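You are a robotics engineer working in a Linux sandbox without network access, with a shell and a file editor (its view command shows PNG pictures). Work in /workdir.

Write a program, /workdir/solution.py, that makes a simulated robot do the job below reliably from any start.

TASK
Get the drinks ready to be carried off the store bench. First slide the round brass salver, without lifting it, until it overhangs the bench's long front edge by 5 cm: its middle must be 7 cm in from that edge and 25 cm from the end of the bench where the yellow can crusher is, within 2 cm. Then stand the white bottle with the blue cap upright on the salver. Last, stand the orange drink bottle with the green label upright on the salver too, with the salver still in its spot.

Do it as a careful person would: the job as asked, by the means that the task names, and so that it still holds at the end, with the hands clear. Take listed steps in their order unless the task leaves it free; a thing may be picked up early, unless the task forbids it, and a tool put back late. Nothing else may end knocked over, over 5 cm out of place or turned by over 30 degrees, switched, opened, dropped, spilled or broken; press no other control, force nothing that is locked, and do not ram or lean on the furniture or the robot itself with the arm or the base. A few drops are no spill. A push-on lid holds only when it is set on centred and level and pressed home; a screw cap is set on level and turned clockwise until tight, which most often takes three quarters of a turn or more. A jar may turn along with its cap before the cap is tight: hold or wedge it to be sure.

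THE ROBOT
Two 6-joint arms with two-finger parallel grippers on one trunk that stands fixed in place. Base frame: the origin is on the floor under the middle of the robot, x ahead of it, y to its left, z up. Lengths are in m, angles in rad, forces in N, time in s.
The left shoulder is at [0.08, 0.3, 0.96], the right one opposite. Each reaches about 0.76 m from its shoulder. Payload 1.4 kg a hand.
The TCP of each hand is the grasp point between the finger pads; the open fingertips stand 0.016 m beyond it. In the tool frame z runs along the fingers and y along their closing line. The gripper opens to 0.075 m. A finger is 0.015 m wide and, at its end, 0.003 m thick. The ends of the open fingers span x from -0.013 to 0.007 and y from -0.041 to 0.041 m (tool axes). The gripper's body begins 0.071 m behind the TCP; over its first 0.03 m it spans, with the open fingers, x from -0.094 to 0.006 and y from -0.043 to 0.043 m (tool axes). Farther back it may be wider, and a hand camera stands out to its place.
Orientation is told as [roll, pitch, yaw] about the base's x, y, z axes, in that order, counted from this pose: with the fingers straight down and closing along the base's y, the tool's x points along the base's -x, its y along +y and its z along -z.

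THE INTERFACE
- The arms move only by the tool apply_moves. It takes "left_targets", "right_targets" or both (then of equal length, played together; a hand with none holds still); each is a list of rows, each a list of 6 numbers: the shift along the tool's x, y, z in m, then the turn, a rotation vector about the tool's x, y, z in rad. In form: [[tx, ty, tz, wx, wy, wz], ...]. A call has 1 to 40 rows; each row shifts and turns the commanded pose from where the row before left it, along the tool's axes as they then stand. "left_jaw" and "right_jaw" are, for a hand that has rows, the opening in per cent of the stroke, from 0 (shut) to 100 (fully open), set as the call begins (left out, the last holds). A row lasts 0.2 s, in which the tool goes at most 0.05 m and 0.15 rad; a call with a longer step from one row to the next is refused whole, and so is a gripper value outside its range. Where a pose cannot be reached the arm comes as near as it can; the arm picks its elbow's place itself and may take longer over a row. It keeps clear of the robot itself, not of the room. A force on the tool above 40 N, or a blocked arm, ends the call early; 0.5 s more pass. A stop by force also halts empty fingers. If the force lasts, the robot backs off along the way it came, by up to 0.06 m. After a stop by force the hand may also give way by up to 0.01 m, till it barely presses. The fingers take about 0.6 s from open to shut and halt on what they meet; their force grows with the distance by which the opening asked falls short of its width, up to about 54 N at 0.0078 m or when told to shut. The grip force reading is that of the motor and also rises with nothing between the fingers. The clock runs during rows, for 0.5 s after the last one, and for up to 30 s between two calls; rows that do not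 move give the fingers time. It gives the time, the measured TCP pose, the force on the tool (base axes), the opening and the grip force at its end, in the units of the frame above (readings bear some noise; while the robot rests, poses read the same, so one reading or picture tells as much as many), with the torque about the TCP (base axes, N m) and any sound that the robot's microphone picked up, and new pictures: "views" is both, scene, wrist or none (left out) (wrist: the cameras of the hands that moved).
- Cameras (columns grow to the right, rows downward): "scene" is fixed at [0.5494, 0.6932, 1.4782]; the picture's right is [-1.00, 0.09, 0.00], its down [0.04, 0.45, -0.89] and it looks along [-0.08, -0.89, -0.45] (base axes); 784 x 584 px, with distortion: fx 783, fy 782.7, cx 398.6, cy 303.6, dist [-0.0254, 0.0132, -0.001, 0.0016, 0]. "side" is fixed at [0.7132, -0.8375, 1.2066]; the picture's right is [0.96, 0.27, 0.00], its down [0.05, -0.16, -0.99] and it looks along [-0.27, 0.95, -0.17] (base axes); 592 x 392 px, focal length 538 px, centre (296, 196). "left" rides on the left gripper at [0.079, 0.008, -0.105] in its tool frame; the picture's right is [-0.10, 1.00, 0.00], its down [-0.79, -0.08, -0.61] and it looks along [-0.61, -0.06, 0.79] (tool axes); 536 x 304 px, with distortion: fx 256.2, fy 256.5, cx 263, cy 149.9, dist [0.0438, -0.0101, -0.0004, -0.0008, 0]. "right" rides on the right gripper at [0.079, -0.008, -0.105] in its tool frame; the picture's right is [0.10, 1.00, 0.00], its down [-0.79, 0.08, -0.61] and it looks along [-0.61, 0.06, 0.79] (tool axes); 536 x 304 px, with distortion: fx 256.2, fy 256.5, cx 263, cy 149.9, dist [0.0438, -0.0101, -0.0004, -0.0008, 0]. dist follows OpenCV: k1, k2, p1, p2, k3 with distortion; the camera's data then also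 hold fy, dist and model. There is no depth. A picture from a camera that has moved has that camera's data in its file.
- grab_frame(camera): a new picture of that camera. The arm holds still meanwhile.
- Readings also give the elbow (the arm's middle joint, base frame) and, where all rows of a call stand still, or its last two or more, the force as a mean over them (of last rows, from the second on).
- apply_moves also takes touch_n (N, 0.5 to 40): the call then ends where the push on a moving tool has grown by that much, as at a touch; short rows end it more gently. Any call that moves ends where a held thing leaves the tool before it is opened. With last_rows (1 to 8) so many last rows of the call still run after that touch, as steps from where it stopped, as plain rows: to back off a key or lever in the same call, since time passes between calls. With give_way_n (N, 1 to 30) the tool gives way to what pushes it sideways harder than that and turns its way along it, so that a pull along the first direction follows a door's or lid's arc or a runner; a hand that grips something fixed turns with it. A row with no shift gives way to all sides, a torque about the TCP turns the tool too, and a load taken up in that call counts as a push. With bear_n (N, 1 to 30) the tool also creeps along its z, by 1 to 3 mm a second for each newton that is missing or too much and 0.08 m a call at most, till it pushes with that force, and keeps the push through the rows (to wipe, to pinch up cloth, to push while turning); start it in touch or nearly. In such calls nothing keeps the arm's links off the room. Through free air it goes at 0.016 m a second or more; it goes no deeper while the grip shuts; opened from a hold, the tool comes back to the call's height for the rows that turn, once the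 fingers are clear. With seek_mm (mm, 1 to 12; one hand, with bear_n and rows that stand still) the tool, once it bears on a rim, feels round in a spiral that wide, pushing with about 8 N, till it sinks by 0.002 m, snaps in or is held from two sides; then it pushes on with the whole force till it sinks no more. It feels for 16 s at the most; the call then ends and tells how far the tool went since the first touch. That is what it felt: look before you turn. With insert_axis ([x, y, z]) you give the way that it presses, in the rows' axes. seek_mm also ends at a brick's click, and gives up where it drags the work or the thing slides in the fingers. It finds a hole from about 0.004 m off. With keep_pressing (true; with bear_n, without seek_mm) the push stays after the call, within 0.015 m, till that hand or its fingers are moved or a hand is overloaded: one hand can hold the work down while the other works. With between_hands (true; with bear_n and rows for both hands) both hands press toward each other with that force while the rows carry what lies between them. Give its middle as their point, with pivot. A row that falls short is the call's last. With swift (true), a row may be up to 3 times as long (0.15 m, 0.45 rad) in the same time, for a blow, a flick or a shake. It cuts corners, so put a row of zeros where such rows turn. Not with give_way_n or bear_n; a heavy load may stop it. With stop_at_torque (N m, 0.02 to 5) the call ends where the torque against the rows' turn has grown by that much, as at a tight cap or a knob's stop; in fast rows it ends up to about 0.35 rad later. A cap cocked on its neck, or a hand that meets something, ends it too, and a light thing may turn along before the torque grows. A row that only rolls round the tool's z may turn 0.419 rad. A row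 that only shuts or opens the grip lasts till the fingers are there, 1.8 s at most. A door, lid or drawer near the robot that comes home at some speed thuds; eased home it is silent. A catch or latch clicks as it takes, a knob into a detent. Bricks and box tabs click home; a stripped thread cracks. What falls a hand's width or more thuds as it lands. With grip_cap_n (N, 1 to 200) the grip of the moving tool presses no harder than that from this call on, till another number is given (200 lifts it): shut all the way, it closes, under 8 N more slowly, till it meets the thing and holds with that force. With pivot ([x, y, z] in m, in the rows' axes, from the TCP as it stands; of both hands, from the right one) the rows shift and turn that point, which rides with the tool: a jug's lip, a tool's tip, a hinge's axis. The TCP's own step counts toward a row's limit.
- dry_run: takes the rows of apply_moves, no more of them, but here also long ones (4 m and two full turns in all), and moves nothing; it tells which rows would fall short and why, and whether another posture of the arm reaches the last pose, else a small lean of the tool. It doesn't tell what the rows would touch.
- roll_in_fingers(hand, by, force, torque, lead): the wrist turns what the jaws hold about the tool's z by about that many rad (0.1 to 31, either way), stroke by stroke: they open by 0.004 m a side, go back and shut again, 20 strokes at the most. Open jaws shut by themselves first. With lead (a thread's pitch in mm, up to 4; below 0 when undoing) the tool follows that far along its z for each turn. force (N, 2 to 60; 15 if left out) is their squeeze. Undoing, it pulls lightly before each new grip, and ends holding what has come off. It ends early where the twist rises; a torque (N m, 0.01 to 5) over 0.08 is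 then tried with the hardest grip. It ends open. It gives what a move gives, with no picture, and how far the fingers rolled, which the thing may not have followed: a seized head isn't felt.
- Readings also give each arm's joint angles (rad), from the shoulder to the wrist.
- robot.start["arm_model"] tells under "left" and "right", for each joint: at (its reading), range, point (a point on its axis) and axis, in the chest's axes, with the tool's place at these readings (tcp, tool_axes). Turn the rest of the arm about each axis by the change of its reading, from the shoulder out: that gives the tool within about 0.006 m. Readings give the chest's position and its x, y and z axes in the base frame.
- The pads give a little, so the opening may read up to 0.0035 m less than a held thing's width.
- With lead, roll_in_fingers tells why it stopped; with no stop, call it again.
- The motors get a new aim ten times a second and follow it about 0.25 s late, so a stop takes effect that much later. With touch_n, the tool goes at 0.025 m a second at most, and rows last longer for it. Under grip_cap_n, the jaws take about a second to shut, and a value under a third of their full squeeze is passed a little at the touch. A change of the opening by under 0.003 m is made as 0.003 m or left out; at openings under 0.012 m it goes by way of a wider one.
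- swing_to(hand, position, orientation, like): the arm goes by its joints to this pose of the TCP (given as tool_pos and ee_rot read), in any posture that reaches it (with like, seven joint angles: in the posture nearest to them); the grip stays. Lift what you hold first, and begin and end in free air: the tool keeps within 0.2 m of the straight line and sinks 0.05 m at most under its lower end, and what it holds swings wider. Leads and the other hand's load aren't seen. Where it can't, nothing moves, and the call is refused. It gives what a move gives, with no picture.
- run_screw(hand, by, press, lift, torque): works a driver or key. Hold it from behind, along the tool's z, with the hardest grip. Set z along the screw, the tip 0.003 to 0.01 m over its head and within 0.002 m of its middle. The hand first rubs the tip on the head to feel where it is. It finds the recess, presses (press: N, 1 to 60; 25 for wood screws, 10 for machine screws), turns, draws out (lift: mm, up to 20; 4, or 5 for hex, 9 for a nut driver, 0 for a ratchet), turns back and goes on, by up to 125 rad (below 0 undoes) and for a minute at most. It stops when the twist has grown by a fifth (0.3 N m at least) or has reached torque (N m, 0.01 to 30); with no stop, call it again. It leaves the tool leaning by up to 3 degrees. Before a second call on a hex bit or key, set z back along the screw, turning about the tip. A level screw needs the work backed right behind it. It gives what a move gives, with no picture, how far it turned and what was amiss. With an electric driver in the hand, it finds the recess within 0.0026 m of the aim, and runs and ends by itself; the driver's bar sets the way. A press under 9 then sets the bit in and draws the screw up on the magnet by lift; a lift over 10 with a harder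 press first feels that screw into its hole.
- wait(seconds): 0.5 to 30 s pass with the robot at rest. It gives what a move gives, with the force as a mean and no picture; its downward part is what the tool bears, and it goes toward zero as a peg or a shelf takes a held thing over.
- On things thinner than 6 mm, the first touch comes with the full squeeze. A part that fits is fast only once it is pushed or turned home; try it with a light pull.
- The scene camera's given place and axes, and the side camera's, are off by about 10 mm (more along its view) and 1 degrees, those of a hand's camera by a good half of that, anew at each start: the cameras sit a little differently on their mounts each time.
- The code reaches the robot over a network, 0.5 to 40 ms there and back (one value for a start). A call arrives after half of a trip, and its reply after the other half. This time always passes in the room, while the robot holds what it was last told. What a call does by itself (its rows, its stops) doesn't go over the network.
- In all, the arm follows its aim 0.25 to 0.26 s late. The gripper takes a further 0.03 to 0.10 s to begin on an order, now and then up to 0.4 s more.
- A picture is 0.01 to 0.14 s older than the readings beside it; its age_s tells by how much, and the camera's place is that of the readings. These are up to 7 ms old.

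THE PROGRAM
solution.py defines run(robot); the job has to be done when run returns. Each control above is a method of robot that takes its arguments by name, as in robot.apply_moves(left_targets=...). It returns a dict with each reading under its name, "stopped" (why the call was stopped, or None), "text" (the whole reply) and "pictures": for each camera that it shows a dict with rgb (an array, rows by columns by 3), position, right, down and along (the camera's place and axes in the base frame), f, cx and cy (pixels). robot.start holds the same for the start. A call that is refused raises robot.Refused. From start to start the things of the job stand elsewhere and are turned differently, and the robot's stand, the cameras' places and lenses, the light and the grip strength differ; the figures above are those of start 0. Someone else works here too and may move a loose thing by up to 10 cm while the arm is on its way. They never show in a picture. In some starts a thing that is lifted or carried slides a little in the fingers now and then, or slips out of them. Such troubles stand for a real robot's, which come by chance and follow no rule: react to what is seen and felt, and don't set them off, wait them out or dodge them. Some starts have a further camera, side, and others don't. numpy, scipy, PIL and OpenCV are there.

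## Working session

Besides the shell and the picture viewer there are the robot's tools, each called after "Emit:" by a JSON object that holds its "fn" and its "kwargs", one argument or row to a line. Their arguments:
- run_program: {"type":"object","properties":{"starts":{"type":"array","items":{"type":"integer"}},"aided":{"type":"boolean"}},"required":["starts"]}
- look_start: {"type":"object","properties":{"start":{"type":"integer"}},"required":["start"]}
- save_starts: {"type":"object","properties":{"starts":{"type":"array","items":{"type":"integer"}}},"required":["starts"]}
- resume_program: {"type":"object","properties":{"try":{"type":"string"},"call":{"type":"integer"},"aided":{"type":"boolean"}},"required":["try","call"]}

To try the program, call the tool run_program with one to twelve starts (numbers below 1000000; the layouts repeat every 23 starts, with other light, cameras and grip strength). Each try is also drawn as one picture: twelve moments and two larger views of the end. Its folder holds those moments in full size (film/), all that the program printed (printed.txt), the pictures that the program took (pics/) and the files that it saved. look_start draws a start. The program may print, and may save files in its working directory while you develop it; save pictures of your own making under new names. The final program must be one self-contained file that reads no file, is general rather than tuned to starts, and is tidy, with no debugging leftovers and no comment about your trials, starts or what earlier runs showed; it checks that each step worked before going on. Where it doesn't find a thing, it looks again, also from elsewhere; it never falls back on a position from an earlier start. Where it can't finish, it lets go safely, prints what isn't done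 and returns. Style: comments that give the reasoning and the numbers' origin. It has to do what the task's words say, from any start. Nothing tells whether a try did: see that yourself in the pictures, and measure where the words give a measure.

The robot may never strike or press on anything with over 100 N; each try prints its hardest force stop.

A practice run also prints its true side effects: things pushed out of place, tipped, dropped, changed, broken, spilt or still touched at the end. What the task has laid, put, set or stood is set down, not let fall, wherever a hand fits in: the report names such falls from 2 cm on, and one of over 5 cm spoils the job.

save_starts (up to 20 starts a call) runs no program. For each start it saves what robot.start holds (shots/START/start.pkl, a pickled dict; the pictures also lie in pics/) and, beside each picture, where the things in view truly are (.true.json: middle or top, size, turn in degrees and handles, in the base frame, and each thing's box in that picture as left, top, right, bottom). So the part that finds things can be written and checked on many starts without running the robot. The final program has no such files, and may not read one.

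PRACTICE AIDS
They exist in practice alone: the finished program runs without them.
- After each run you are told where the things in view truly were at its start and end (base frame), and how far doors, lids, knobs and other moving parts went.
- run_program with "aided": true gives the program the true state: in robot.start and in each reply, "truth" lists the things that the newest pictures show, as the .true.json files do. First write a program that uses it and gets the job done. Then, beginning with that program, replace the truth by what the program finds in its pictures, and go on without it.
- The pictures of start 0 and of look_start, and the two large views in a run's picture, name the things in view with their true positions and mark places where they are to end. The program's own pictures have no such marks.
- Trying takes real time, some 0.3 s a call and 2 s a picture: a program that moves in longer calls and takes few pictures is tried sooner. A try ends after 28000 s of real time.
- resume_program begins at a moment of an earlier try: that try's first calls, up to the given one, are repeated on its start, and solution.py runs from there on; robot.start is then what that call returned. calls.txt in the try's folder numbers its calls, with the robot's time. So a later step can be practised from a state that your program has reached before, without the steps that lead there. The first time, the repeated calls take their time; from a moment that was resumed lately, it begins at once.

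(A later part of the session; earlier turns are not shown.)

View /workdir/pics/m1.jpg

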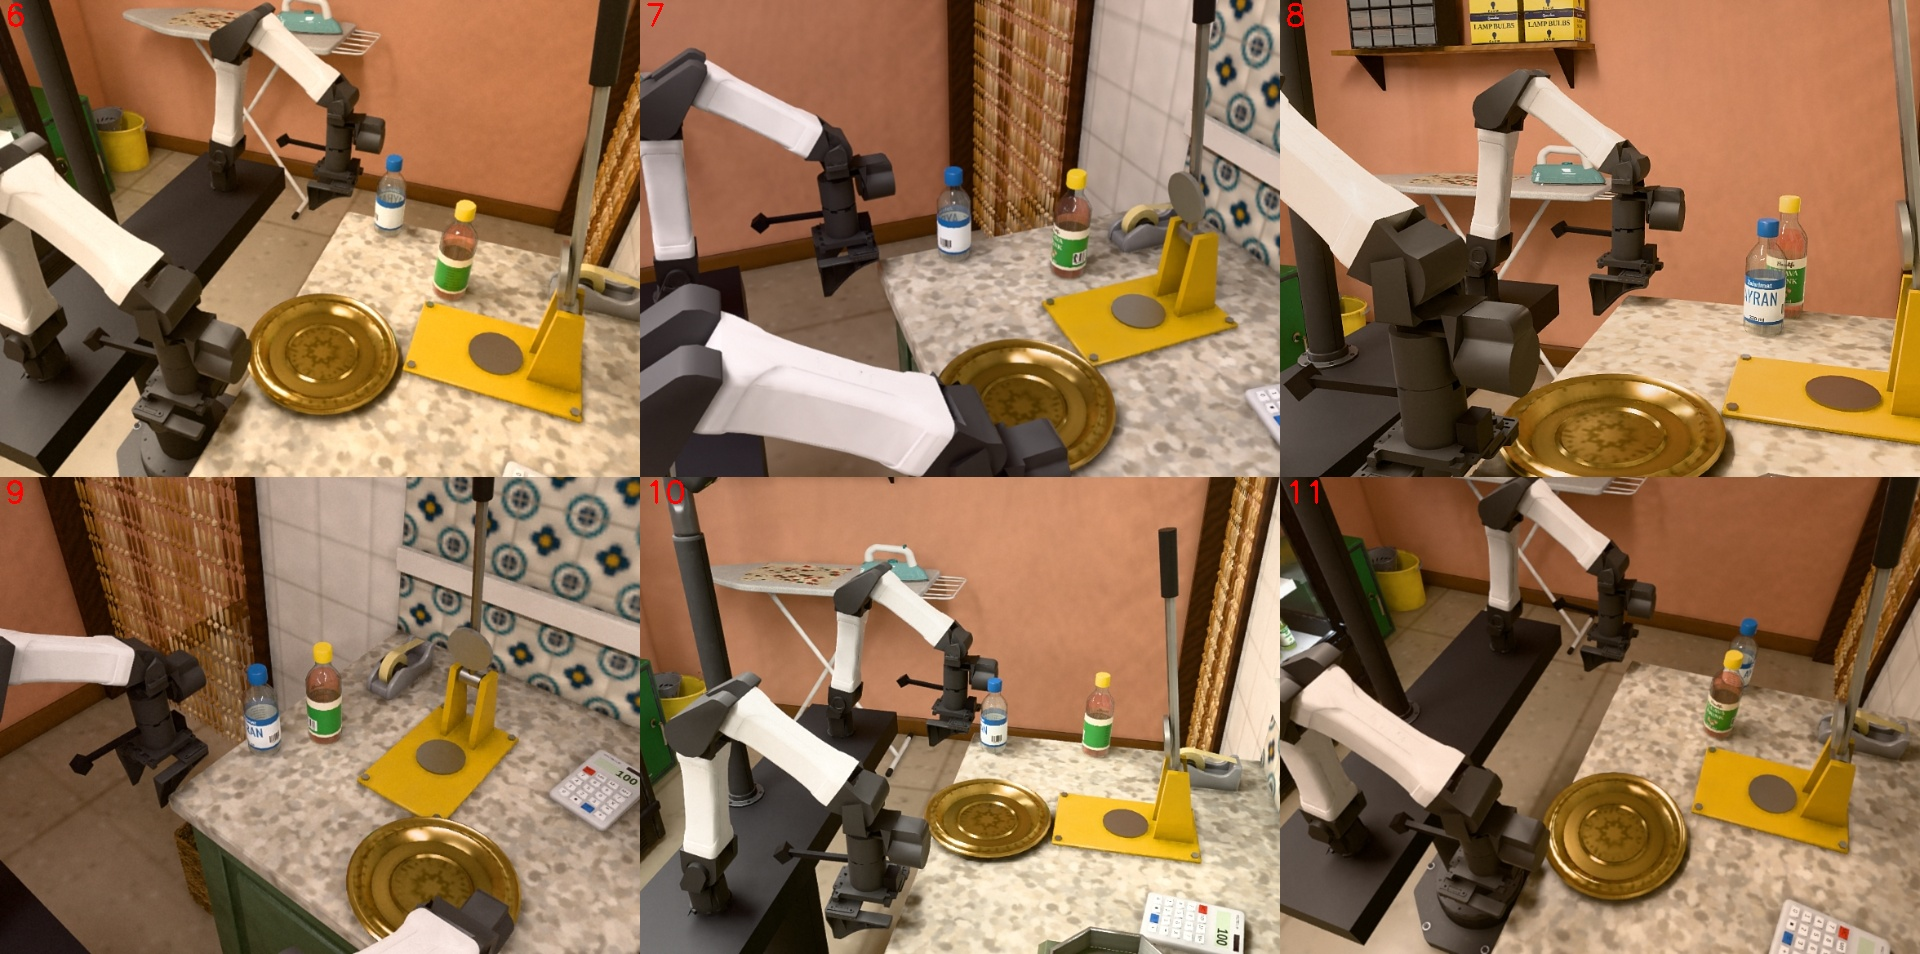

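View /workdir/pics/m2.jpg

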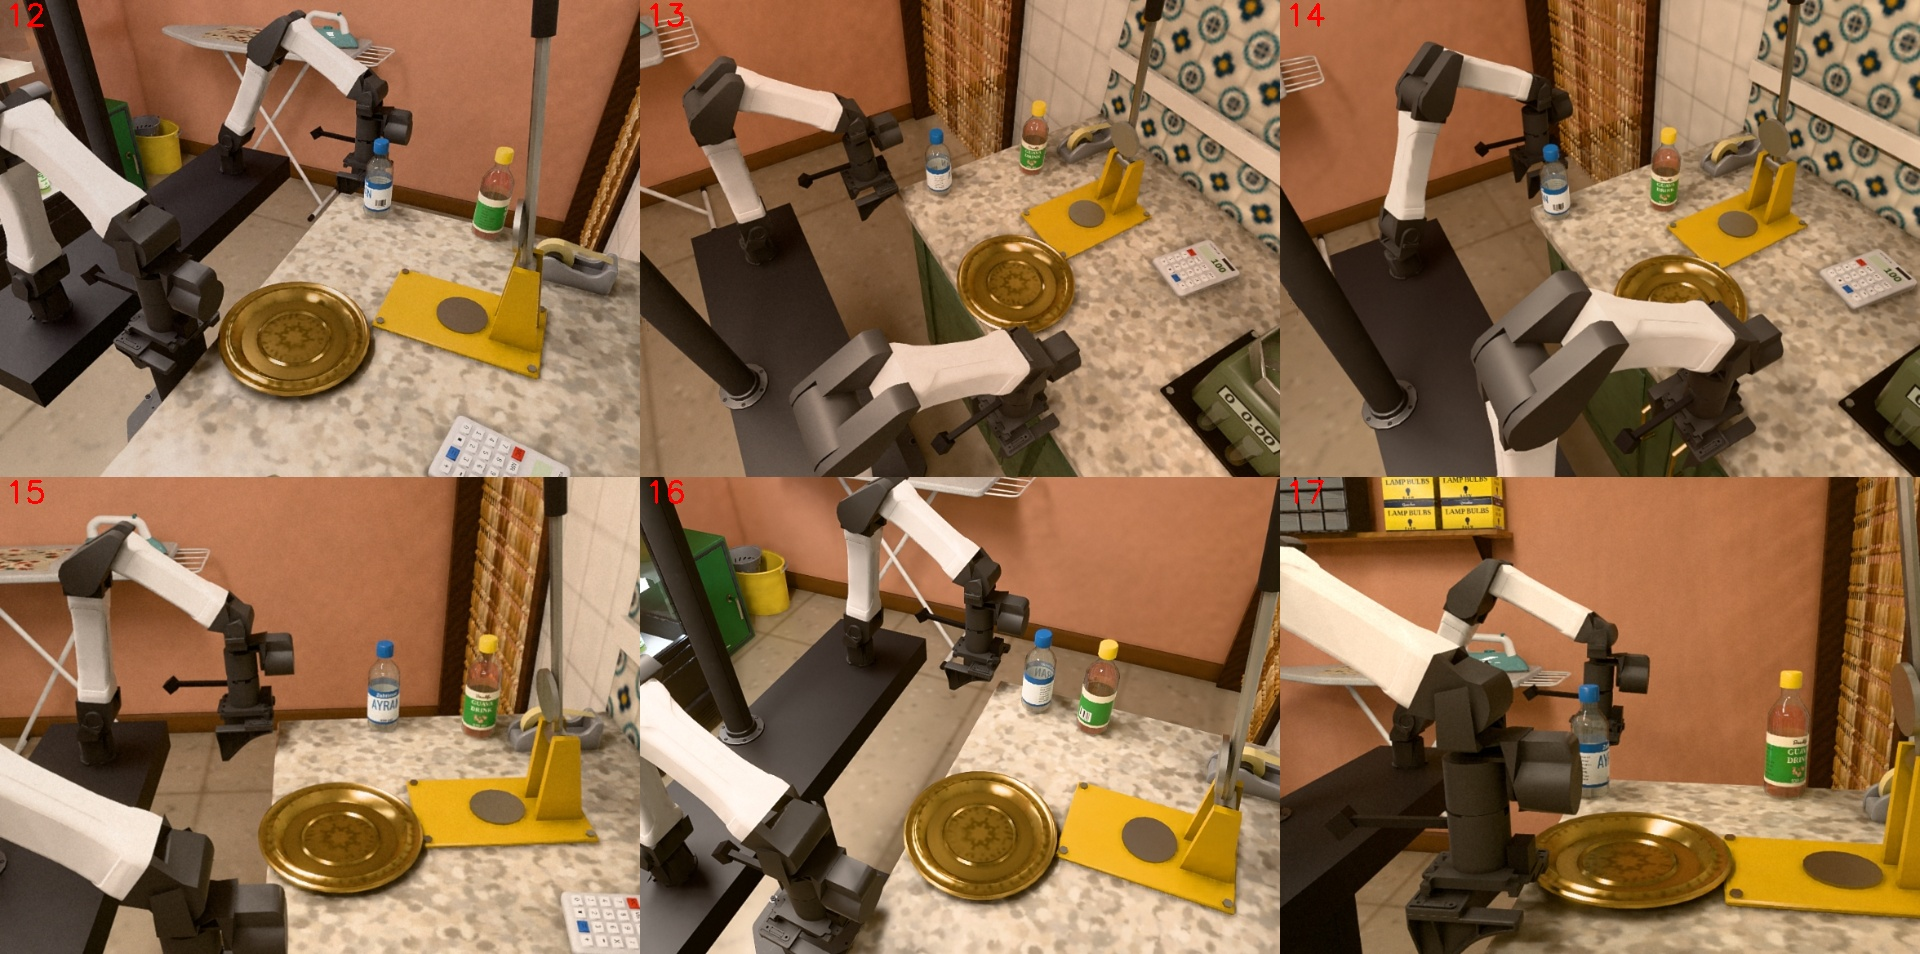

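View /workdir/pics/m3.jpg

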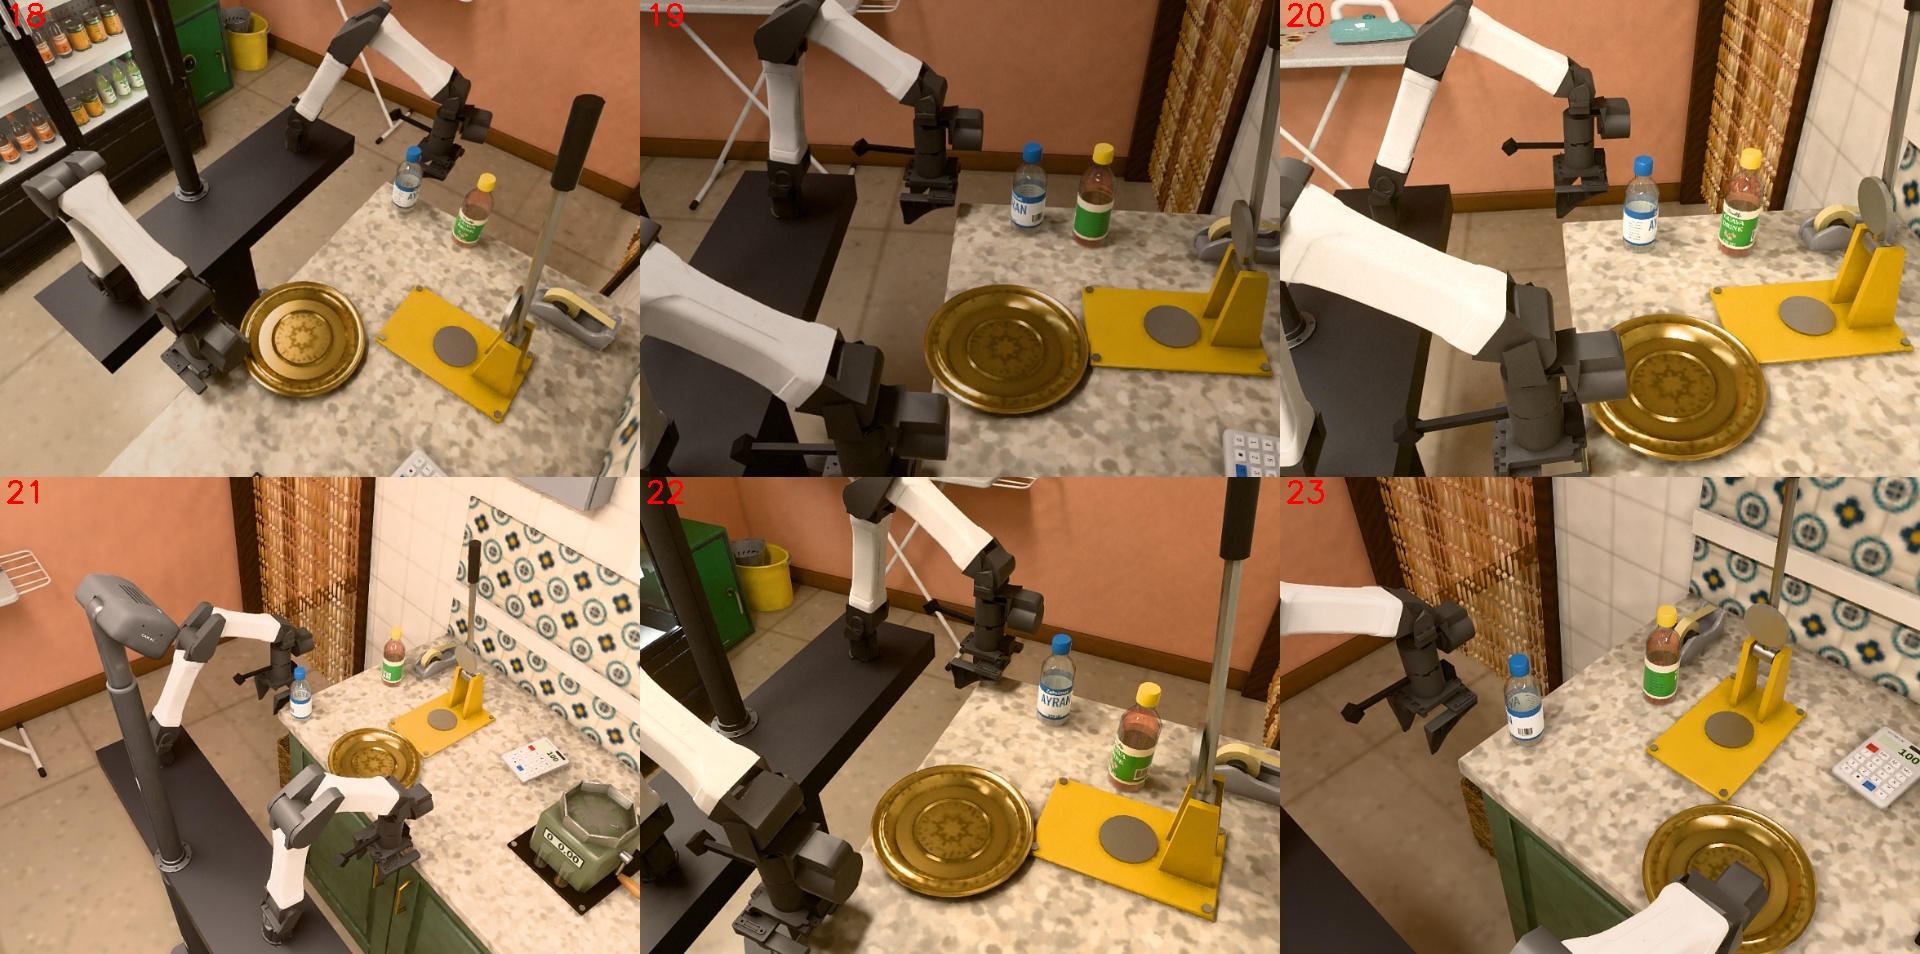

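```bash
cd /workdir; python3 -c "
import cv2,numpy as np,json
def crop(i,name,cam='scene',m=10,h=420):
    im=cv2.imread(f'shots/{i}/pics/000_{cam}.png')
    t=[t for t in json.load(open(f'shots/{i}/pics/000_{cam}.true.json'))['things'] if t['name'].startswith(name)][0]
    l,tp,r,b=t['box']; c=im[max(0,tp-m):b+m,max(0,l-m):r+m]
    return cv2.resize(c,None,fx=h/c.shape[0],fy=h/c.shape[0],interpolation=cv2.INTER_CUBIC)[:h]
a=np.hstack([crop(17,'brass'),crop(17,'guava'),crop(8,'ayran'),crop(7,'ayran')])
b=np.hstack([crop(22,'brass'),crop(0,'brass'),crop(0,'guava')])
w=max(a.shape[1],b.shape[1])
cv2.imwrite('pics/c.jpg',np.vstack([np.pad(x,((0,0),(0,w-x.shape[1]),(0,0))) for x in (a,b)]))
"
```

```text
(no output)
```

View /workdir/pics/c.jpg

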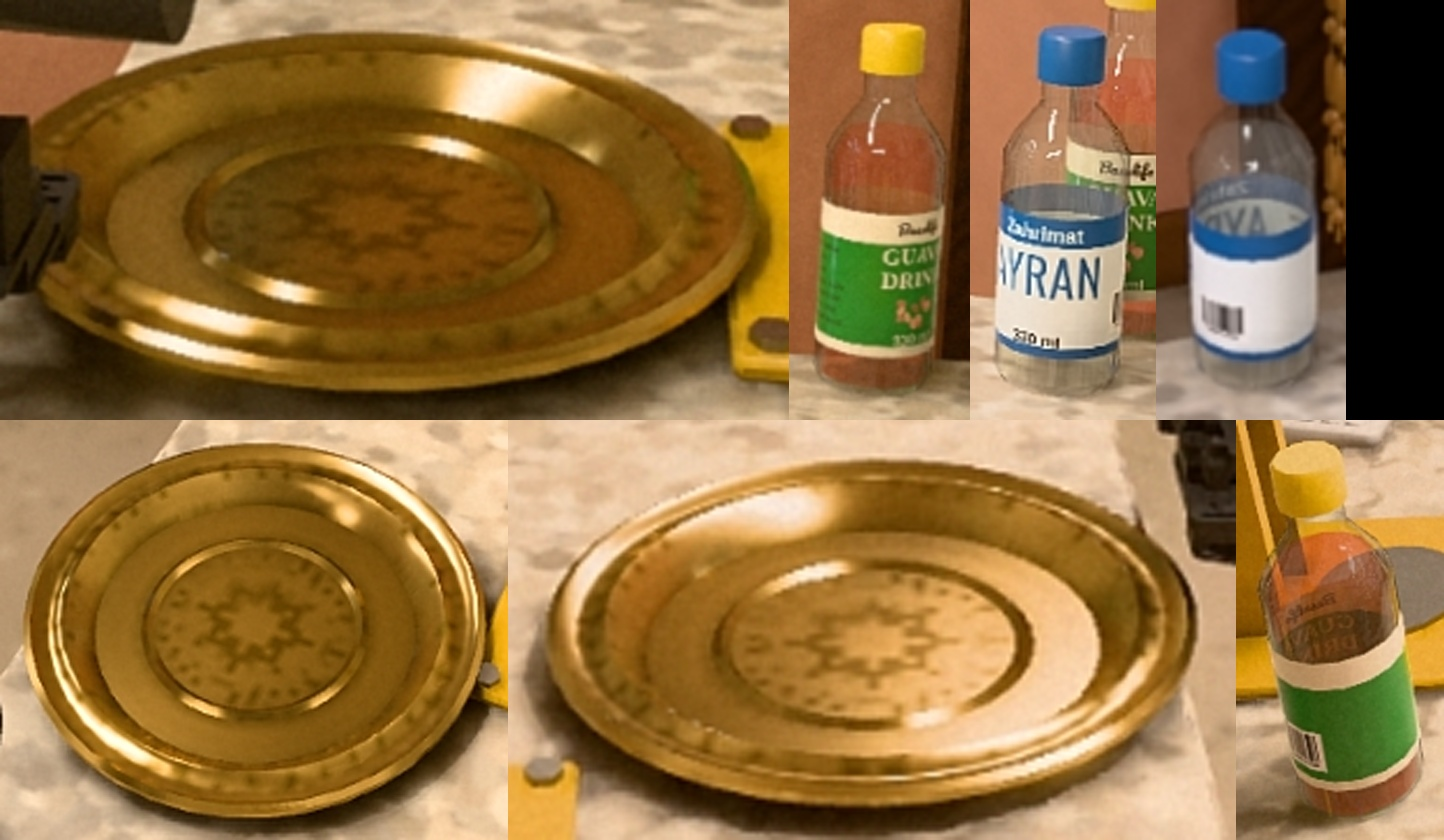

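```bash
cd /workdir; mkdir -p dev; cat > dev/common.py <<'E'
import pickle, json, glob, numpy as np, cv2
def load(i):
    s=pickle.load(open(f'/workdir/shots/{i}/start.pkl','rb'))
    th={}
    for f in glob.glob(f'/workdir/shots/{i}/pics/*.true.json'):
        for t in json.load(open(f))['things']:
            if 'size' in t: th[t['name'][:5]]=t
    return s,th
def proj(p,X):
    X=np.asarray(X,float); d=X-np.array(p['position'])
    z=d@np.array(p['along']); x=d@np.array(p['right'])/z; y=d@np.array(p['down'])/z
    k1,k2,p1,p2,k3=p.get('dist',[0]*5)
    r2=x*x+y*y; f=1+k1*r2+k2*r2*r2+k3*r2**3
    xd=x*f+2*p1*x*y+p2*(r2+2*x*x); yd=y*f+p1*(r2+2*y*y)+2*p2*x*y
    bad=(z<0.01)|(r2>3)
    return np.where(bad[...,None],-1e4,np.stack([p['f']*xd+p['cx'],p.get('fy',p['f'])*yd+p['cy']],-1))
def top(p,z=0.9,x0=0.25,x1=1.0,y0=-0.45,y1=0.5,res=0.002):
    xs=np.arange(x1,x0,-res); ys=np.arange(y1,y0,-res)
    X,Y=np.meshgrid(xs,ys,indexing='ij')
    uv=proj(p,np.stack([X,Y,np.full_like(X,z)],-1)).astype(np.float32)
    return cv2.remap(p['rgb'],uv[...,0],uv[...,1],cv2.INTER_LINEAR)
E
cd dev; python3 -c "
from common import *
ims=[]
for i in [0,1,2,4,8,14,17,21]:
    s,th=load(i); t=top(s['pictures']['scene'])[...,::-1].copy()
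    for x in np.arange(0.3,1,0.1): cv2.line(t,(0,int(round((1-x)/.002))),(600,int(round((1-x)/.002))),(255,0,0),1)
    for y in np.arange(-0.4,.5,0.1): cv2.line(t,(int(round((.5-y)/.002)),0),(int(round((.5-y)/.002)),600),(255,0,0) if abs(y)>.01 else (0,0,255),1)
    cv2.putText(t,str(i),(5,25),0,1,(0,255,0),2); ims.append(t)
cv2.imwrite('../pics/c.jpg',np.vstack([np.hstack(ims[:4]),np.hstack(ims[4:])]))
"
```

```text
(no output)
```

View /workdir/pics/c.jpg

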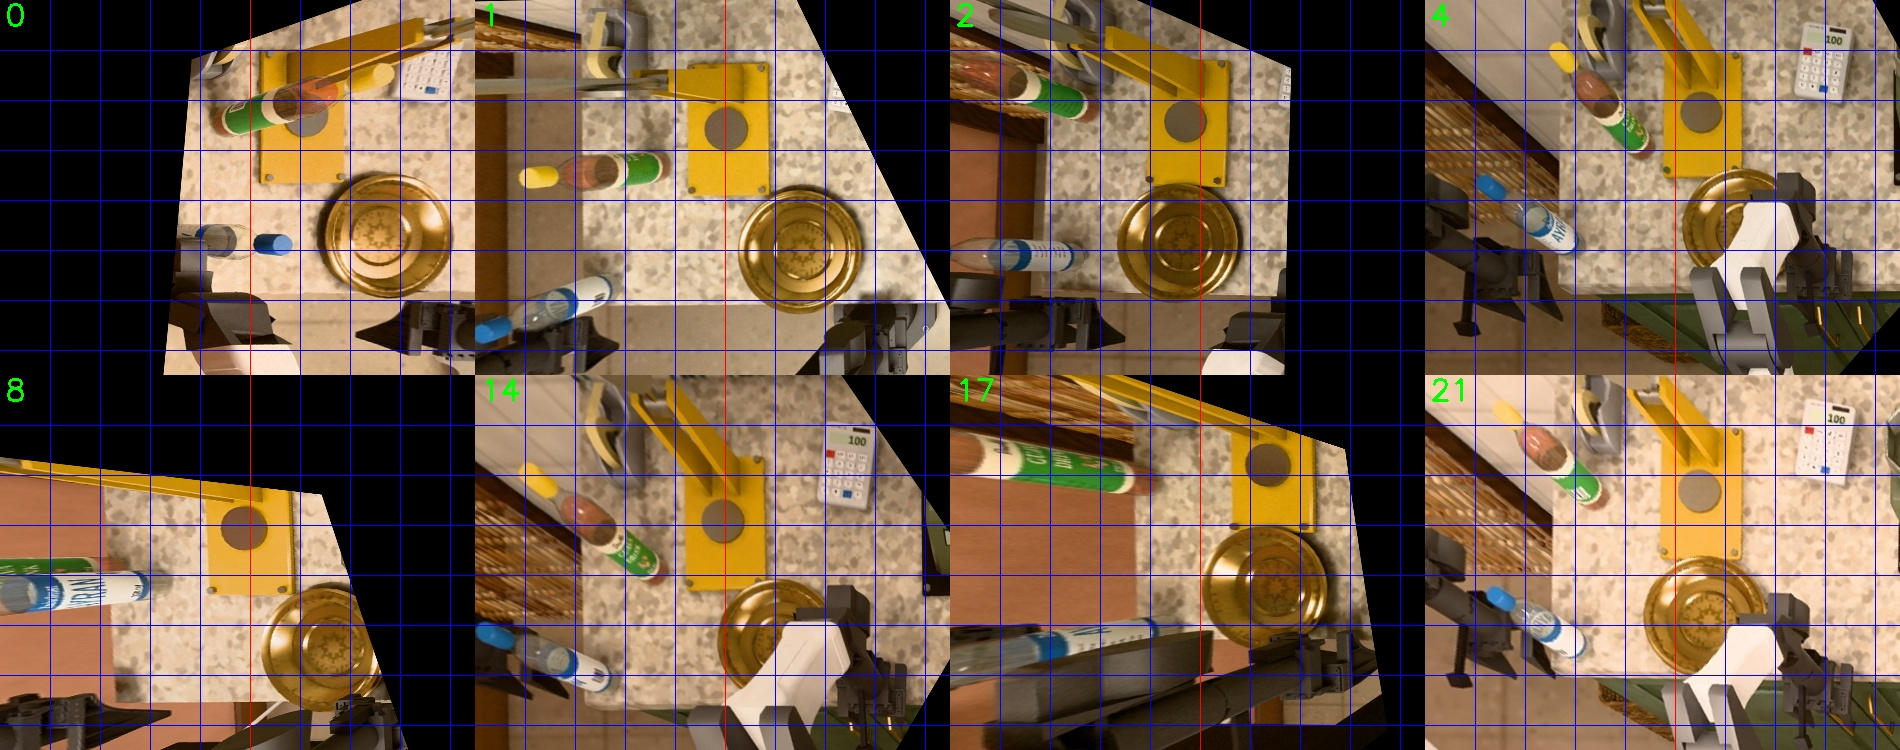

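```bash
cd /workdir/dev; cat > kin.py <<'E'
import numpy as np
from scipy.spatial.transform import Rotation as Rot
from scipy.optimize import least_squares
class Kin:
    def __init__(s,start,side):
        m=start['arm_model'][side]; k=[0,1,3,4,5,6]
        c=np.array(start['chest position'])
        s.at=np.array(m['at'])[k]; s.rng=np.array(m['range'])[k]; s.pt=np.array(m['point'])[k]+c; s.ax=np.array(m['axis'])[k]
        s.tcp=np.array(m['tcp'])+c; s.R=np.array(m['tool_axes']).T
    def fk(s,q,joints=False):
        R=np.eye(3); t=np.zeros(3); P=[]
        for i in range(6):
            P.append(R@s.pt[i]+t)
            r=Rot.from_rotvec(s.ax[i]*(q[i]-s.at[i])).as_matrix()
            t=t+R@(s.pt[i]-r@s.pt[i]); R=R@r
        return (R@s.tcp+t,R@s.R,P) if joints else (R@s.tcp+t,R@s.R)
    def ik(s,p,R,q0=None):
        def f(q):
            a,b=s.fk(q); return np.r_[a-p,0.2*Rot.from_matrix(b@R.T).as_rotvec()]
        r=least_squares(f,s.at if q0 is None else q0,bounds=(s.rng[:,0],s.rng[:,1]))
        return r.x,np.linalg.norm(r.fun)
def ori(az,dip,roll=0):
    z=np.array([np.cos(az)*np.cos(dip),np.sin(az)*np.cos(dip),-np.sin(dip)]); y=np.array([-np.sin(az),np.cos(az),0])
    return np.c_[np.cross(y,z),y,z]@Rot.from_rotvec([0,0,roll]).as_matrix()
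E
python3 -c "
from common import *; from kin import *
s,th=load(0); K=Kin(s,'left')
for z in (0.92,1.0,1.05,1.08,1.11):
  print('z',z)
  for r in (0.22,0.26,0.3,0.34,0.4,0.46,0.52,0.58,0.62,0.66,0.7,0.74,0.77):
    ok=[d for d in range(-20,95,5) if K.ik(np.array([0.06+r,0.3,z]),ori(0,np.radians(d)))[1]<1e-4]
    print('  ',r,(min(ok),max(ok)) if ok else None,end='')
  print()
"
```

```text
z 0.92
   0.22 (25, 90)   0.26 (20, 90)   0.3 (15, 90)   0.34 (5, 90)   0.4 (5, 90)   0.46 (0, 85)   0.52 (-5, 70)   0.58 (-10, 60)   0.62 (-15, 50)   0.66 (-20, 40)   0.7 (-20, 30)   0.74 (-20, 20)   0.77 (-20, 5)
z 1.0
   0.22 (10, 90)   0.26 (5, 90)   0.3 (0, 90)   0.34 (-10, 90)   0.4 (-10, 80)   0.46 (-10, 75)   0.52 (-15, 60)   0.58 (-20, 50)   0.62 (-20, 40)   0.66 (-20, 35)   0.7 (-20, 25)   0.74 (-20, 10)   0.77 (-20, -5)
z 1.05
   0.22 (0, 85)   0.26 (-10, 85)   0.3 (-10, 80)   0.34 (-15, 80)   0.4 (-15, 75)   0.46 (-15, 65)   0.52 (-20, 55)   0.58 (-20, 45)   0.62 (-20, 35)   0.66 (-20, 25)   0.7 (-20, 20)   0.74 (-20, 5)   0.77 (-20, -10)
z 1.08
   0.22 (-5, 75)   0.26 (-15, 75)   0.3 (-20, 75)   0.34 (-20, 75)   0.4 (-20, 70)   0.46 (-20, 60)   0.52 (-20, 50)   0.58 (-20, 40)   0.62 (-20, 30)   0.66 (-20, 25)   0.7 (-20, 15)   0.74 (-20, 0)   0.77 (-20, -20)
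z 1.11
   0.22 (-10, 70)   0.26 (-20, 70)   0.3 (-20, 70)   0.34 (-20, 65)   0.4 (-20, 65)   0.46 (-20, 55)   0.52 (-20, 45)   0.58 (-20, 35)   0.62 (-20, 30)   0.66 (-20, 20)   0.7 (-20, 10)   0.74 (-20, -5)   0.77 None
```

```bash
cd /workdir/dev; cat > base_exp.py <<'E'
import pickle, time
LOG=[]
R0=np.diag([-1.,1,-1])
class Arm:
    def __init__(s,rob,side):
        s.rob=rob; s.side=side; s.K=Kin(rob.start,side) if 'arm_model' in rob.start else None
        s.r=rob.start
        s.p,s.R=s.read()
    def read(s):
        return np.array(s.r[s.side+'_tool_pos']),Rot.from_euler('xyz',s.r[s.side+'_ee_rot']).as_matrix()@R0
    def go(s,p,R=None,step=0.03,rstep=0.12,hold=0,jaw=None,tag='',**kw):
        p=np.array(p,float); R=s.R if R is None else R
        w=Rot.from_matrix(s.R.T@R).as_rotvec()
        n=max(1,int(np.ceil(max(np.linalg.norm(p-s.p)/step,np.linalg.norm(w)/rstep))))
        rows=[]; Rc=s.R
        for i in range(n):
            rows.append([*(Rc.T@(p-s.p)/n),*(w/n)]); Rc=Rc@Rot.from_rotvec(w/n).as_matrix()
        rows+=[[0]*6]*hold
        a={s.side+'_targets':[[float(v) for v in r] for r in rows]}
        if jaw is not None: a[s.side+'_jaw']=jaw
        s.r=s.rob.apply_moves(**a,**kw); s.p,s.R=p,R
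        s.show(tag)
        return s.r
    def show(s,tag):
        m,M=s.read(); r=s.r
        print(tag,s.side,'t%.1f'%r['time'],'cmd',s.p.round(3),'err',((m-s.p)*1000).round(1),np.degrees(Rot.from_matrix(M@s.R.T).as_rotvec()).round(1),'F',r[s.side+'_force'],'gap',r[s.side+'_finger_gap'],r[s.side+'_gripper_force'],r['stopped'] or '')
        if r.get('truth') and r['pictures']:
            tt=r['truth']; tt=tt['things'] if isinstance(tt,dict) else tt
            print('     ',[(t['name'][:5],t['centre'],t['tilt']) for t in tt if t['name'][:5] in('brass','ayran','guava')])
        LOG.append((tag,s.side,s.p,s.R,dict(r)))
def truth(r,n):
    tt=r['truth']; tt=tt['things'] if isinstance(tt,dict) else tt
    return np.array([t for t in tt if t['name'].startswith(n)][0]['centre'])
def save(): pickle.dump(LOG,open('log.pkl','wb'))
D=np.radians
E
cat > e1.py <<'E'
def run(robot):
    L=Arm(robot,'left'); Rr=Arm(robot,'right')
    print(robot.start.get('truth'))
    sv=truth(robot.start,'brass')
    L.go(L.p+[0,0,0],tag='still'); L.go(L.p,tag='still'); print(L.r['text'])
    L.go([0.27,L.p[1],0.90],tag='back'); Rr.go([0.27,Rr.p[1],0.90],tag='back')
    L.go([0.27,0.3,1.0],tag='up'); Rr.go([0.27,-0.3,1.0],tag='up')
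    L.go(L.p,tag='still');L.go(L.p,tag='still')
    print(robot.dry_run(left_targets=[[0,0,-0.5,0,0,0]])['text'])
    L.go([0.24,0.27,1.15],ori(D(-10),D(55)),tag='look1',views='both')
    Rr.go([0.24,-0.2,1.15],ori(D(30),D(55)),tag='look1',views='both')
    L.go([0.3,0.25,1.22],ori(D(-12),D(42),D(110)),tag='look2',views='both')
    Rr.go([0.3,-0.15,1.22],ori(D(32),D(42),D(-110)),tag='look2',views='both')
    L.go([0.24,0.27,1.15],ori(D(-30),D(55)),tag='look3',views='both')
    az=np.arctan2(sv[1]+0.3,sv[0]-0.06)
    Rr.go([sv[0],sv[1],0.98],ori(az,D(65)),tag='over',jaw=0,views='both')
    Rr.go([sv[0],sv[1],0.95],tag='dn',step=0.01)
    for z in (0.94,0.93,0.92,0.91,0.90,0.89,0.88):
        Rr.go([sv[0],sv[1],z],tag='dn',step=0.005)
    Rr.go(Rr.p+[-0.01,0.04,0],tag='drag',step=0.005,views='both')
    Rr.go(Rr.p+[-0.01,0.04,0],tag='drag',step=0.005,views='both')
    Rr.go(Rr.p+[-0.01,0.04,0],tag='drag',step=0.005,views='both')
    Rr.go(Rr.p+[0,0,0.08],tag='up',step=0.01,views='both')
    print(Rr.r['text'])
    save()
E
cat kin.py base_exp.py e1.py > ../solution.py
```

```text
(no output)
```

Emit:
{"fn": "run_program", "kwargs": {
  "starts": [1],
  "aided": true
}}

```text
start 1: the program ran to its end; ended at 45 s after 27 calls; force stops 0; side effects: none; picture: runs/003_start1/film.png
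truly, at the start (base frame, m): brass salver middle [0.51, -0.145, 0.909], turned -92.0 degrees; ayran bottle middle [0.441, 0.244, 0.985], turned -121.0 degrees; guava drink bottle middle [0.677, 0.144, 0.995], turned 73.0 degrees
truly, at the end (base frame, m): brass salver middle [0.499, -0.049, 0.909], turned -103.0 degrees; ayran bottle middle [0.441, 0.244, 0.985], turned -121.0 degrees; guava drink bottle middle [0.677, 0.144, 0.995], turned 73.0 degrees; can crusher lever middle [0.782, 0.0, 1.248], turned to -0.0 degrees (shut 0.0, open 88.0); calculator middle [0.85, -0.259, 0.91], turned -100.0 degrees
truly, parts that move: can crusher lever turns from 0 (shut) to 88 (open) degrees: -0 at the start, -0 to -0 on the way, -0 at the end
ht t29.3 cmd [ 0.51  -0.145  0.94 ] err [-0.5  0.5  5.5] [-0.5 -0.3  0.2] F [1.5, -1.0, 2.3] gap 0.0 40.7 
dn right t30.2 cmd [ 0.51  -0.145  0.93 ] err [-0.8  0.8  5.6] [-0.4 -0.3  0.2] F [1.3, 0.5, 2.4] gap 0.0 41.0 
dn right t31.4 cmd [ 0.51  -0.145  0.92 ] err [-0.5  1.  11.2] [-0.3 -0.6  0.2] F [3.4, 1.1, 6.1] gap 0.0 40.9 
dn right t32.5 cmd [ 0.51  -0.145  0.91 ] err [-0.4  0.8 20.8] [-0.2 -1.3  0.1] F [3.2, 1.7, 9.5] gap 0.0 41.1 
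dn right t33.6 cmd [ 0.51  -0.145  0.9  ] err [ 2.   1.4 30. ] [ 0.3 -2.4  0.1] F [0.5, 1.3, 10.8] gap 0.0 41.0 
dn right t34.8 cmd [ 0.51  -0.145  0.89 ] err [12.5  5.1 39.5] [ 1.3 -5.2  0.1] F [-1.8, -0.6, 12.2] gap 0.0 40.7 
dn right t35.9 cmd [ 0.51  -0.145  0.88 ] err [16.5  7.  48.9] [ 1.7 -6.6  0.1] F [-1.8, -0.5, 13.1] gap 0.0 40.6 
drag right t38.2 cmd [ 0.5   -0.105  0.88 ] err [ 29.3 -16.5  48.7] [-1.  -8.8 -2.3] F [-4.0, -6.5, 9.0] gap 0.0 41.2 
      [('brass', [0.528, -0.132, 0.909], 0), ('ayran', [0.441, 0.244, 0.985], 0), ('guava', [0.677, 0.144, 0.995], 0)]
drag right t40.6 cmd [ 0.49  -0.065  0.88 ] err [33.1 -7.7 48.7] [ 1.  -9.4 -1.9] F [-3.6, -6.1, 7.8] gap 0.0 41.1 
      [('brass', [0.515, -0.091, 0.909], 0), ('ayran', [0.441, 0.244, 0.985], 0), ('guava', [0.677, 0.144, 0.995], 0)]
drag right t42.9 cmd [ 0.48  -0.025  0.88 ] err [35.7 -6.5 49.2] [  1.4 -10.1  -2.4] F [-3.2, -6.1, 7.5] gap 0.0 40.9 
      [('brass', [0.509, -0.053, 0.909], 0), ('ayran', [0.441, 0.244, 0.985], 0), ('guava', [0.677, 0.144, 0.995], 0)]
up right t45.1 cmd [ 0.48  -0.025  0.96 ] err [ 1.7 -2.3  2.7] [-0.3 -0.8 -0.2] F [-5.3, -4.5, -2.3] gap 0.0 41.5 
      [('brass', [0.499, -0.049, 0.909], 0), ('ayran', [0.441, 0.244, 0.985], 0), ('guava', [0.677, 0.144, 0.995], 0)]
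time: 45.1
left_tool_pos: [0.2476, 0.2682, 1.1536]
left_ee_rot: [0.11, -0.605, -0.67]
left_force: [0.9, -2.3, 2.2]
left_torque: [0.03, -0.05, -0.02]
left_finger_gap: 0.075
left_gripper_force: 0.0
left_joint angles: [0.077, -0.428, 0.0, 1.466, 1.529, 1.344, -0.49]
left_elbow: [-0.029, 0.3069, 1.2]
right_tool_pos: [0.4817, -0.0273, 0.9627]
right_ee_rot: [-0.011, -0.447, 0.333]
right_force: [-5.3, -4.5, -2.3]
right_torque: [-0.04, -0.11, 0.01]
right_finger_gap: 0.0
right_gripper_force: 41.5
right_joint angles: [0.593, 0.705, 0.0, 0.955, 1.051, 1.691, 0.236]
right_elbow: [0.2179, -0.1928, 1.161]
right joints allow a turn about the tool's z of: [1.745, -2.269]
chest position: [0.0002, 0.0002, 0.9601]
chest axes: [[1.0, 0.0, 0.0], [0.0, 1.0, 0.0], [0.0, 0.0, 1.0]]
```

```bash
cd /workdir; ls runs/003_start1 runs/003_start1/pics | head -70 | tr '\n' ' '; head -48 runs/003_start1/printed.txt | grep -v -E '^(left|right|chest)' | cut -c1-300
```

```text
runs/003_start1: calls.txt film film.png log.pkl pics printed.txt solution.py  runs/003_start1/pics: 000_left.json 000_left.png 000_right.json 000_right.png 000_scene.json 000_scene.png 000_side.json 000_side.png 011_left.json 011_left.png 011_scene.json 011_scene.png 012_right.json 012_right.png 012_scene.json 012_scene.png 013_left.json 013_left.png 013_scene.json 013_scene.png 014_right.json 014_right.png 014_scene.json 014_scene.png 015_left.json 015_left.png 015_scene.json 015_scene.png 016_right.json 016_right.png 016_scene.json 016_scene.png 026_right.json 026_right.png 026_scene.json 026_scene.png 027_right.json 027_right.png 027_scene.json 027_scene.png 028_right.json 028_right.png 028_scene.json 028_scene.png 029_right.json 029_right.png 029_scene.json 029_scene.png [{'name': 'brass salver', 'centre': [0.51, -0.145, 0.909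], 'size': [0.237, 0.237, 0.018], 'yaw': -92.0, 'tilt': 0, 'foot_top_z': [0.9, 0.918]}, {'name': 'ayran bottle', 'centre': [0.441, 0.244, 0.985], 'size': [0.058, 0.055, 0.17], 'yaw': -121.0, 'tilt': 0, 'foot_top_z': [0.9, 1.07]}, {'name': 'guav
still left t0.8 cmd [0.307 0.3   0.885] err [ 0.  -0.2  0. ] [ 0.   0.  -0.1] F [-0.4, 0.1, 0.5] gap 0.075 0.0 
still left t1.5 cmd [0.307 0.3   0.885] err [ 0.  -0.2  0. ] [ 0.   0.  -0.1] F [0.1, 0.6, -0.3] gap 0.075 0.0 
time: 1.5
back left t2.4 cmd [0.27 0.3  0.9 ] err [ 2.9 -0.7 -0.1] [ 0.   0.  -0.1] F [3.8, 0.6, 0.7] gap 0.075 0.0 
back right t3.4 cmd [ 0.27  -0.298  0.9  ] err [ 2.7  0.6 -1.2] [ 0.  -0.2  0.2] F [3.0, -0.1, 0.4] gap 0.075 0.0 
up left t4.7 cmd [0.27 0.3  1.  ] err [-0.4 -0.3 -3. ] [ 0.   0.7 -0.1] F [-0.2, 1.2, -2.1] gap 0.075 0.2 
up right t6.0 cmd [ 0.27 -0.3   1.  ] err [-1.5  1.4 -2.7] [-0.   0.6  0. ] F [-0.2, 0.9, -2.8] gap 0.075 0.1 
still left t6.8 cmd [0.27 0.3  1.  ] err [-0.7 -0.1 -2.7] [ 0.   0.7 -0. ] F [1.1, 0.1, -1.4] gap 0.075 0.0 
still left t7.5 cmd [0.27 0.3  1.  ] err [-0.7 -0.1 -2.7] [ 0.   0.7 -0. ] F [1.3, 0.7, -1.4] gap 0.075 0.0 
look1 left t9.2 cmd [0.24 0.27 1.15] err [ 0.9 -0.1 -3.6] [-0.   0.3  0.3] F [-0.4, 0.0, -4.6] gap 0.075 0.1 
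      [('brass', [0.51, -0.145, 0.909], 0), ('ayran', [0.441, 0.244, 0.985], 0), ('guava', [0.677, 0.144, 0.995], 0)]
look1 right t11.2 cmd [ 0.24 -0.2   1.15] err [ 0.3  0.8 -2. ] [0.  0.5 0.2] F [-0.1, -2.6, -4.7] gap 0.075 0.0 
      [('brass', [0.51, -0.145, 0.909], 0), ('ayran', [0.441, 0.244, 0.985], 0), ('guava', [0.677, 0.144, 0.995], 0)]
look2 left t15.2 cmd [0.3  0.25 1.22] err [ 0.   0.1 -0.4] [-0.1  0.4  0.1] F [-1.0, -3.2, -0.1] gap 0.075 0.1 
      [('brass', [0.51, -0.145, 0.909], 0), ('ayran', [0.441, 0.244, 0.985], 0), ('guava', [0.677, 0.144, 0.995], 0)]
look2 right t19.1 cmd [ 0.3  -0.15  1.22] err [-0.1  0.3  0. ] [-0.3  0.3 -0.1] F [-0.8, 2.8, 3.0] gap 0.075 0.0 
      [('brass', [0.51, -0.145, 0.909], 0), ('ayran', [0.441, 0.244, 0.985], 0), ('guava', [0.677, 0.144, 0.995], 0)]
look3 left t22.7 cmd [0.24 0.27 1.15] err [ 7.6 -2.   3.6] [ 4.5 -2.7 -4.8] F [1.1, -0.5, 2.3] gap 0.075 0.1 
      [('brass', [0.51, -0.145, 0.909], 0), ('ayran', [0.441, 0.244, 0.985], 0), ('guava', [0.677, 0.144, 0.995], 0)]
over right t26.8 cmd [ 0.51  -0.145  0.98 ] err [-1.9 -0.1  4.6] [-0.4 -0.4  0.3] F [-8.8, -2.7, -3.5] gap 0.0 40.6 
      [('brass', [0.51, -0.145, 0.909], 0), ('ayran', [0.441, 0.244, 0.985], 0), ('guava', [0.677, 0.144, 0.995], 0)]
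dn right t28.2 cmd [ 0.51  -0.145  0.95 ] err [-1.   0.2  4.4] [-0.6 -0.1  0.1] F [1.5, 0.7, 1.3] gap 0.0 41.2 
dn right t29.3 cmd [ 0.51  -0.145  0.94 ] err [-0.5  0.5  5.5] [-0.5 -0.3  0.2] F [1.5, -1.0, 2.3] gap 0.0 40.7 
dn right t30.2 cmd [ 0.51  -0.145  0.93 ] err [-0.8  0.8  5.6] [-0.4 -0.3  0.2] F [1.3, 0.5, 2.4] gap 0.0 41.0 
dn right t31.4 cmd [ 0.51  -0.145  0.92 ] err [-0.5  1.  11.2] [-0.3 -0.6  0.2] F [3.4, 1.1, 6.1] gap 0.0 40.9 
```

View /workdir/runs/003_start1/film.png

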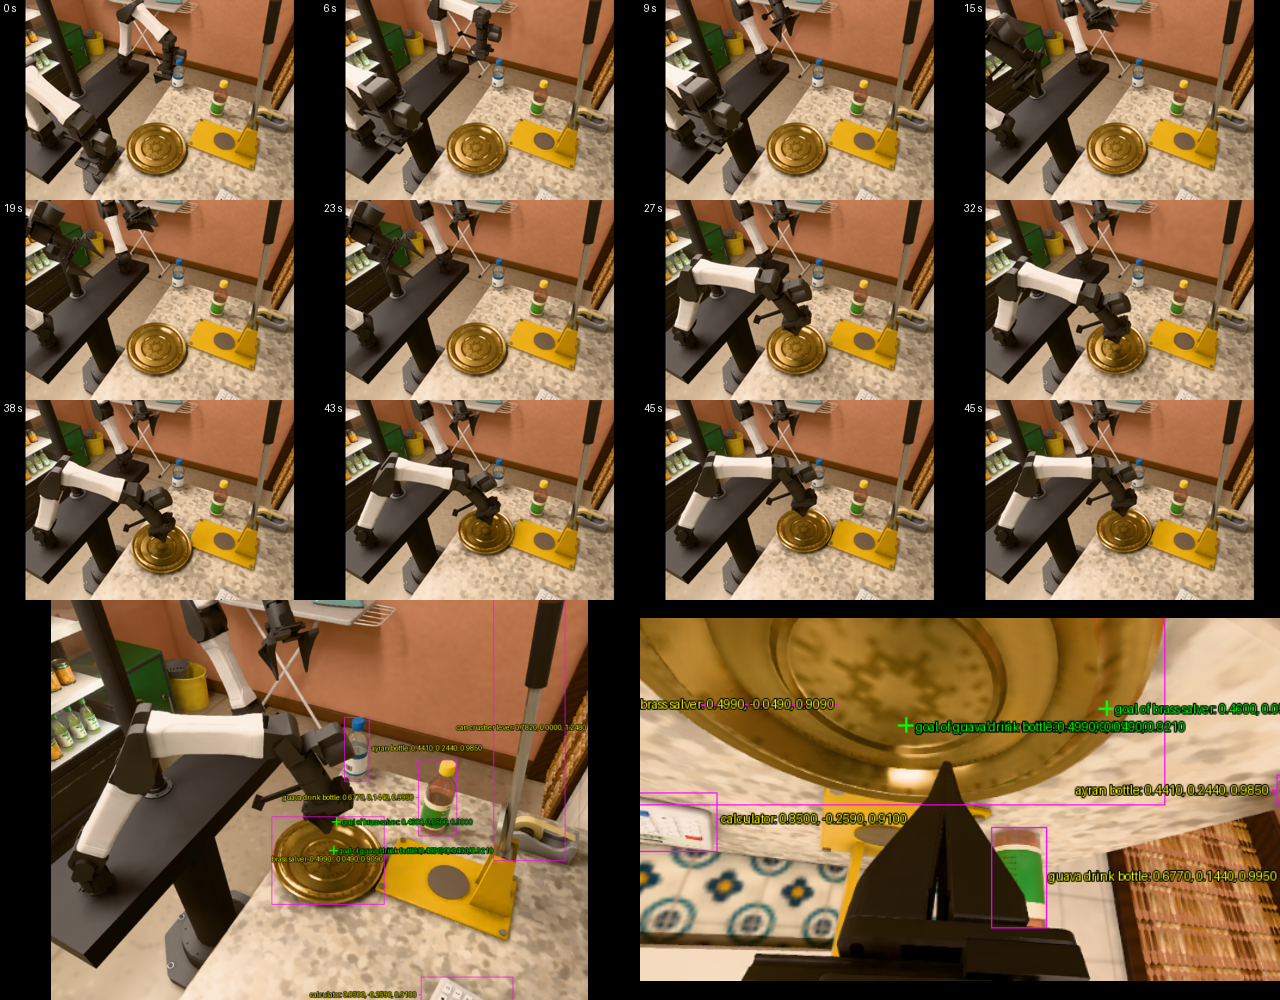

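```bash
cd /workdir; cat > dev/mont.py <<'E'
import sys,cv2,numpy as np
cols=int(sys.argv[1]); w=int(sys.argv[2]); ims=[]
for f in sys.argv[3:]:
    m=cv2.imread(f); m=cv2.resize(m,(w,int(m.shape[0]*w/m.shape[1])),interpolation=cv2.INTER_AREA if w<m.shape[1] else cv2.INTER_CUBIC)
    p=f.split('/'); cv2.putText(m,(p[-3][-7:]+' ' if len(p)>2 else '')+p[-1][:-4],(3,12),0,0.45,(255,0,0),1); ims.append(m)
rows=[]
for i in range(0,len(ims),cols):
    r=ims[i:i+cols]; h=max(m.shape[0] for m in r)
    r=np.hstack([np.pad(m,((0,h-m.shape[0]),(0,0),(0,0))) for m in r]); rows.append(np.pad(r,((0,0),(0,cols*w-r.shape[1]),(0,0))))
cv2.imwrite('/workdir/pics/c.jpg',np.vstack(rows),[1,90])
E
P=runs/003_start1/pics; python3 dev/mont.py 2 536 $P/011_left.png $P/012_right.png $P/013_left.png $P/014_right.png; grep -n -i -A3 "row" runs/003_start1/printed.txt | head
```

```text
32:left hand would fall short: row 1 (row 1: joint 4 at its end (1 is at the shoulder); short by 0.466 m and 0.0 rad; no clear posture reaches the last pose from here)
33-look1 left t9.2 cmd [0.24 0.27 1.15] err [ 0.9 -0.1 -3.6] [-0.   0.3  0.3] F [-0.4, 0.0, -4.6] gap 0.075 0.1 
34-      [('brass', [0.51, -0.145, 0.909], 0), ('ayran', [0.441, 0.244, 0.985], 0), ('guava', [0.677, 0.144, 0.995], 0)]
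35-look1 right t11.2 cmd [ 0.24 -0.2   1.15] err [ 0.3  0.8 -2. ] [0.  0.5 0.2] F [-0.1, -2.6, -4.7] gap 0.075 0.0 
```

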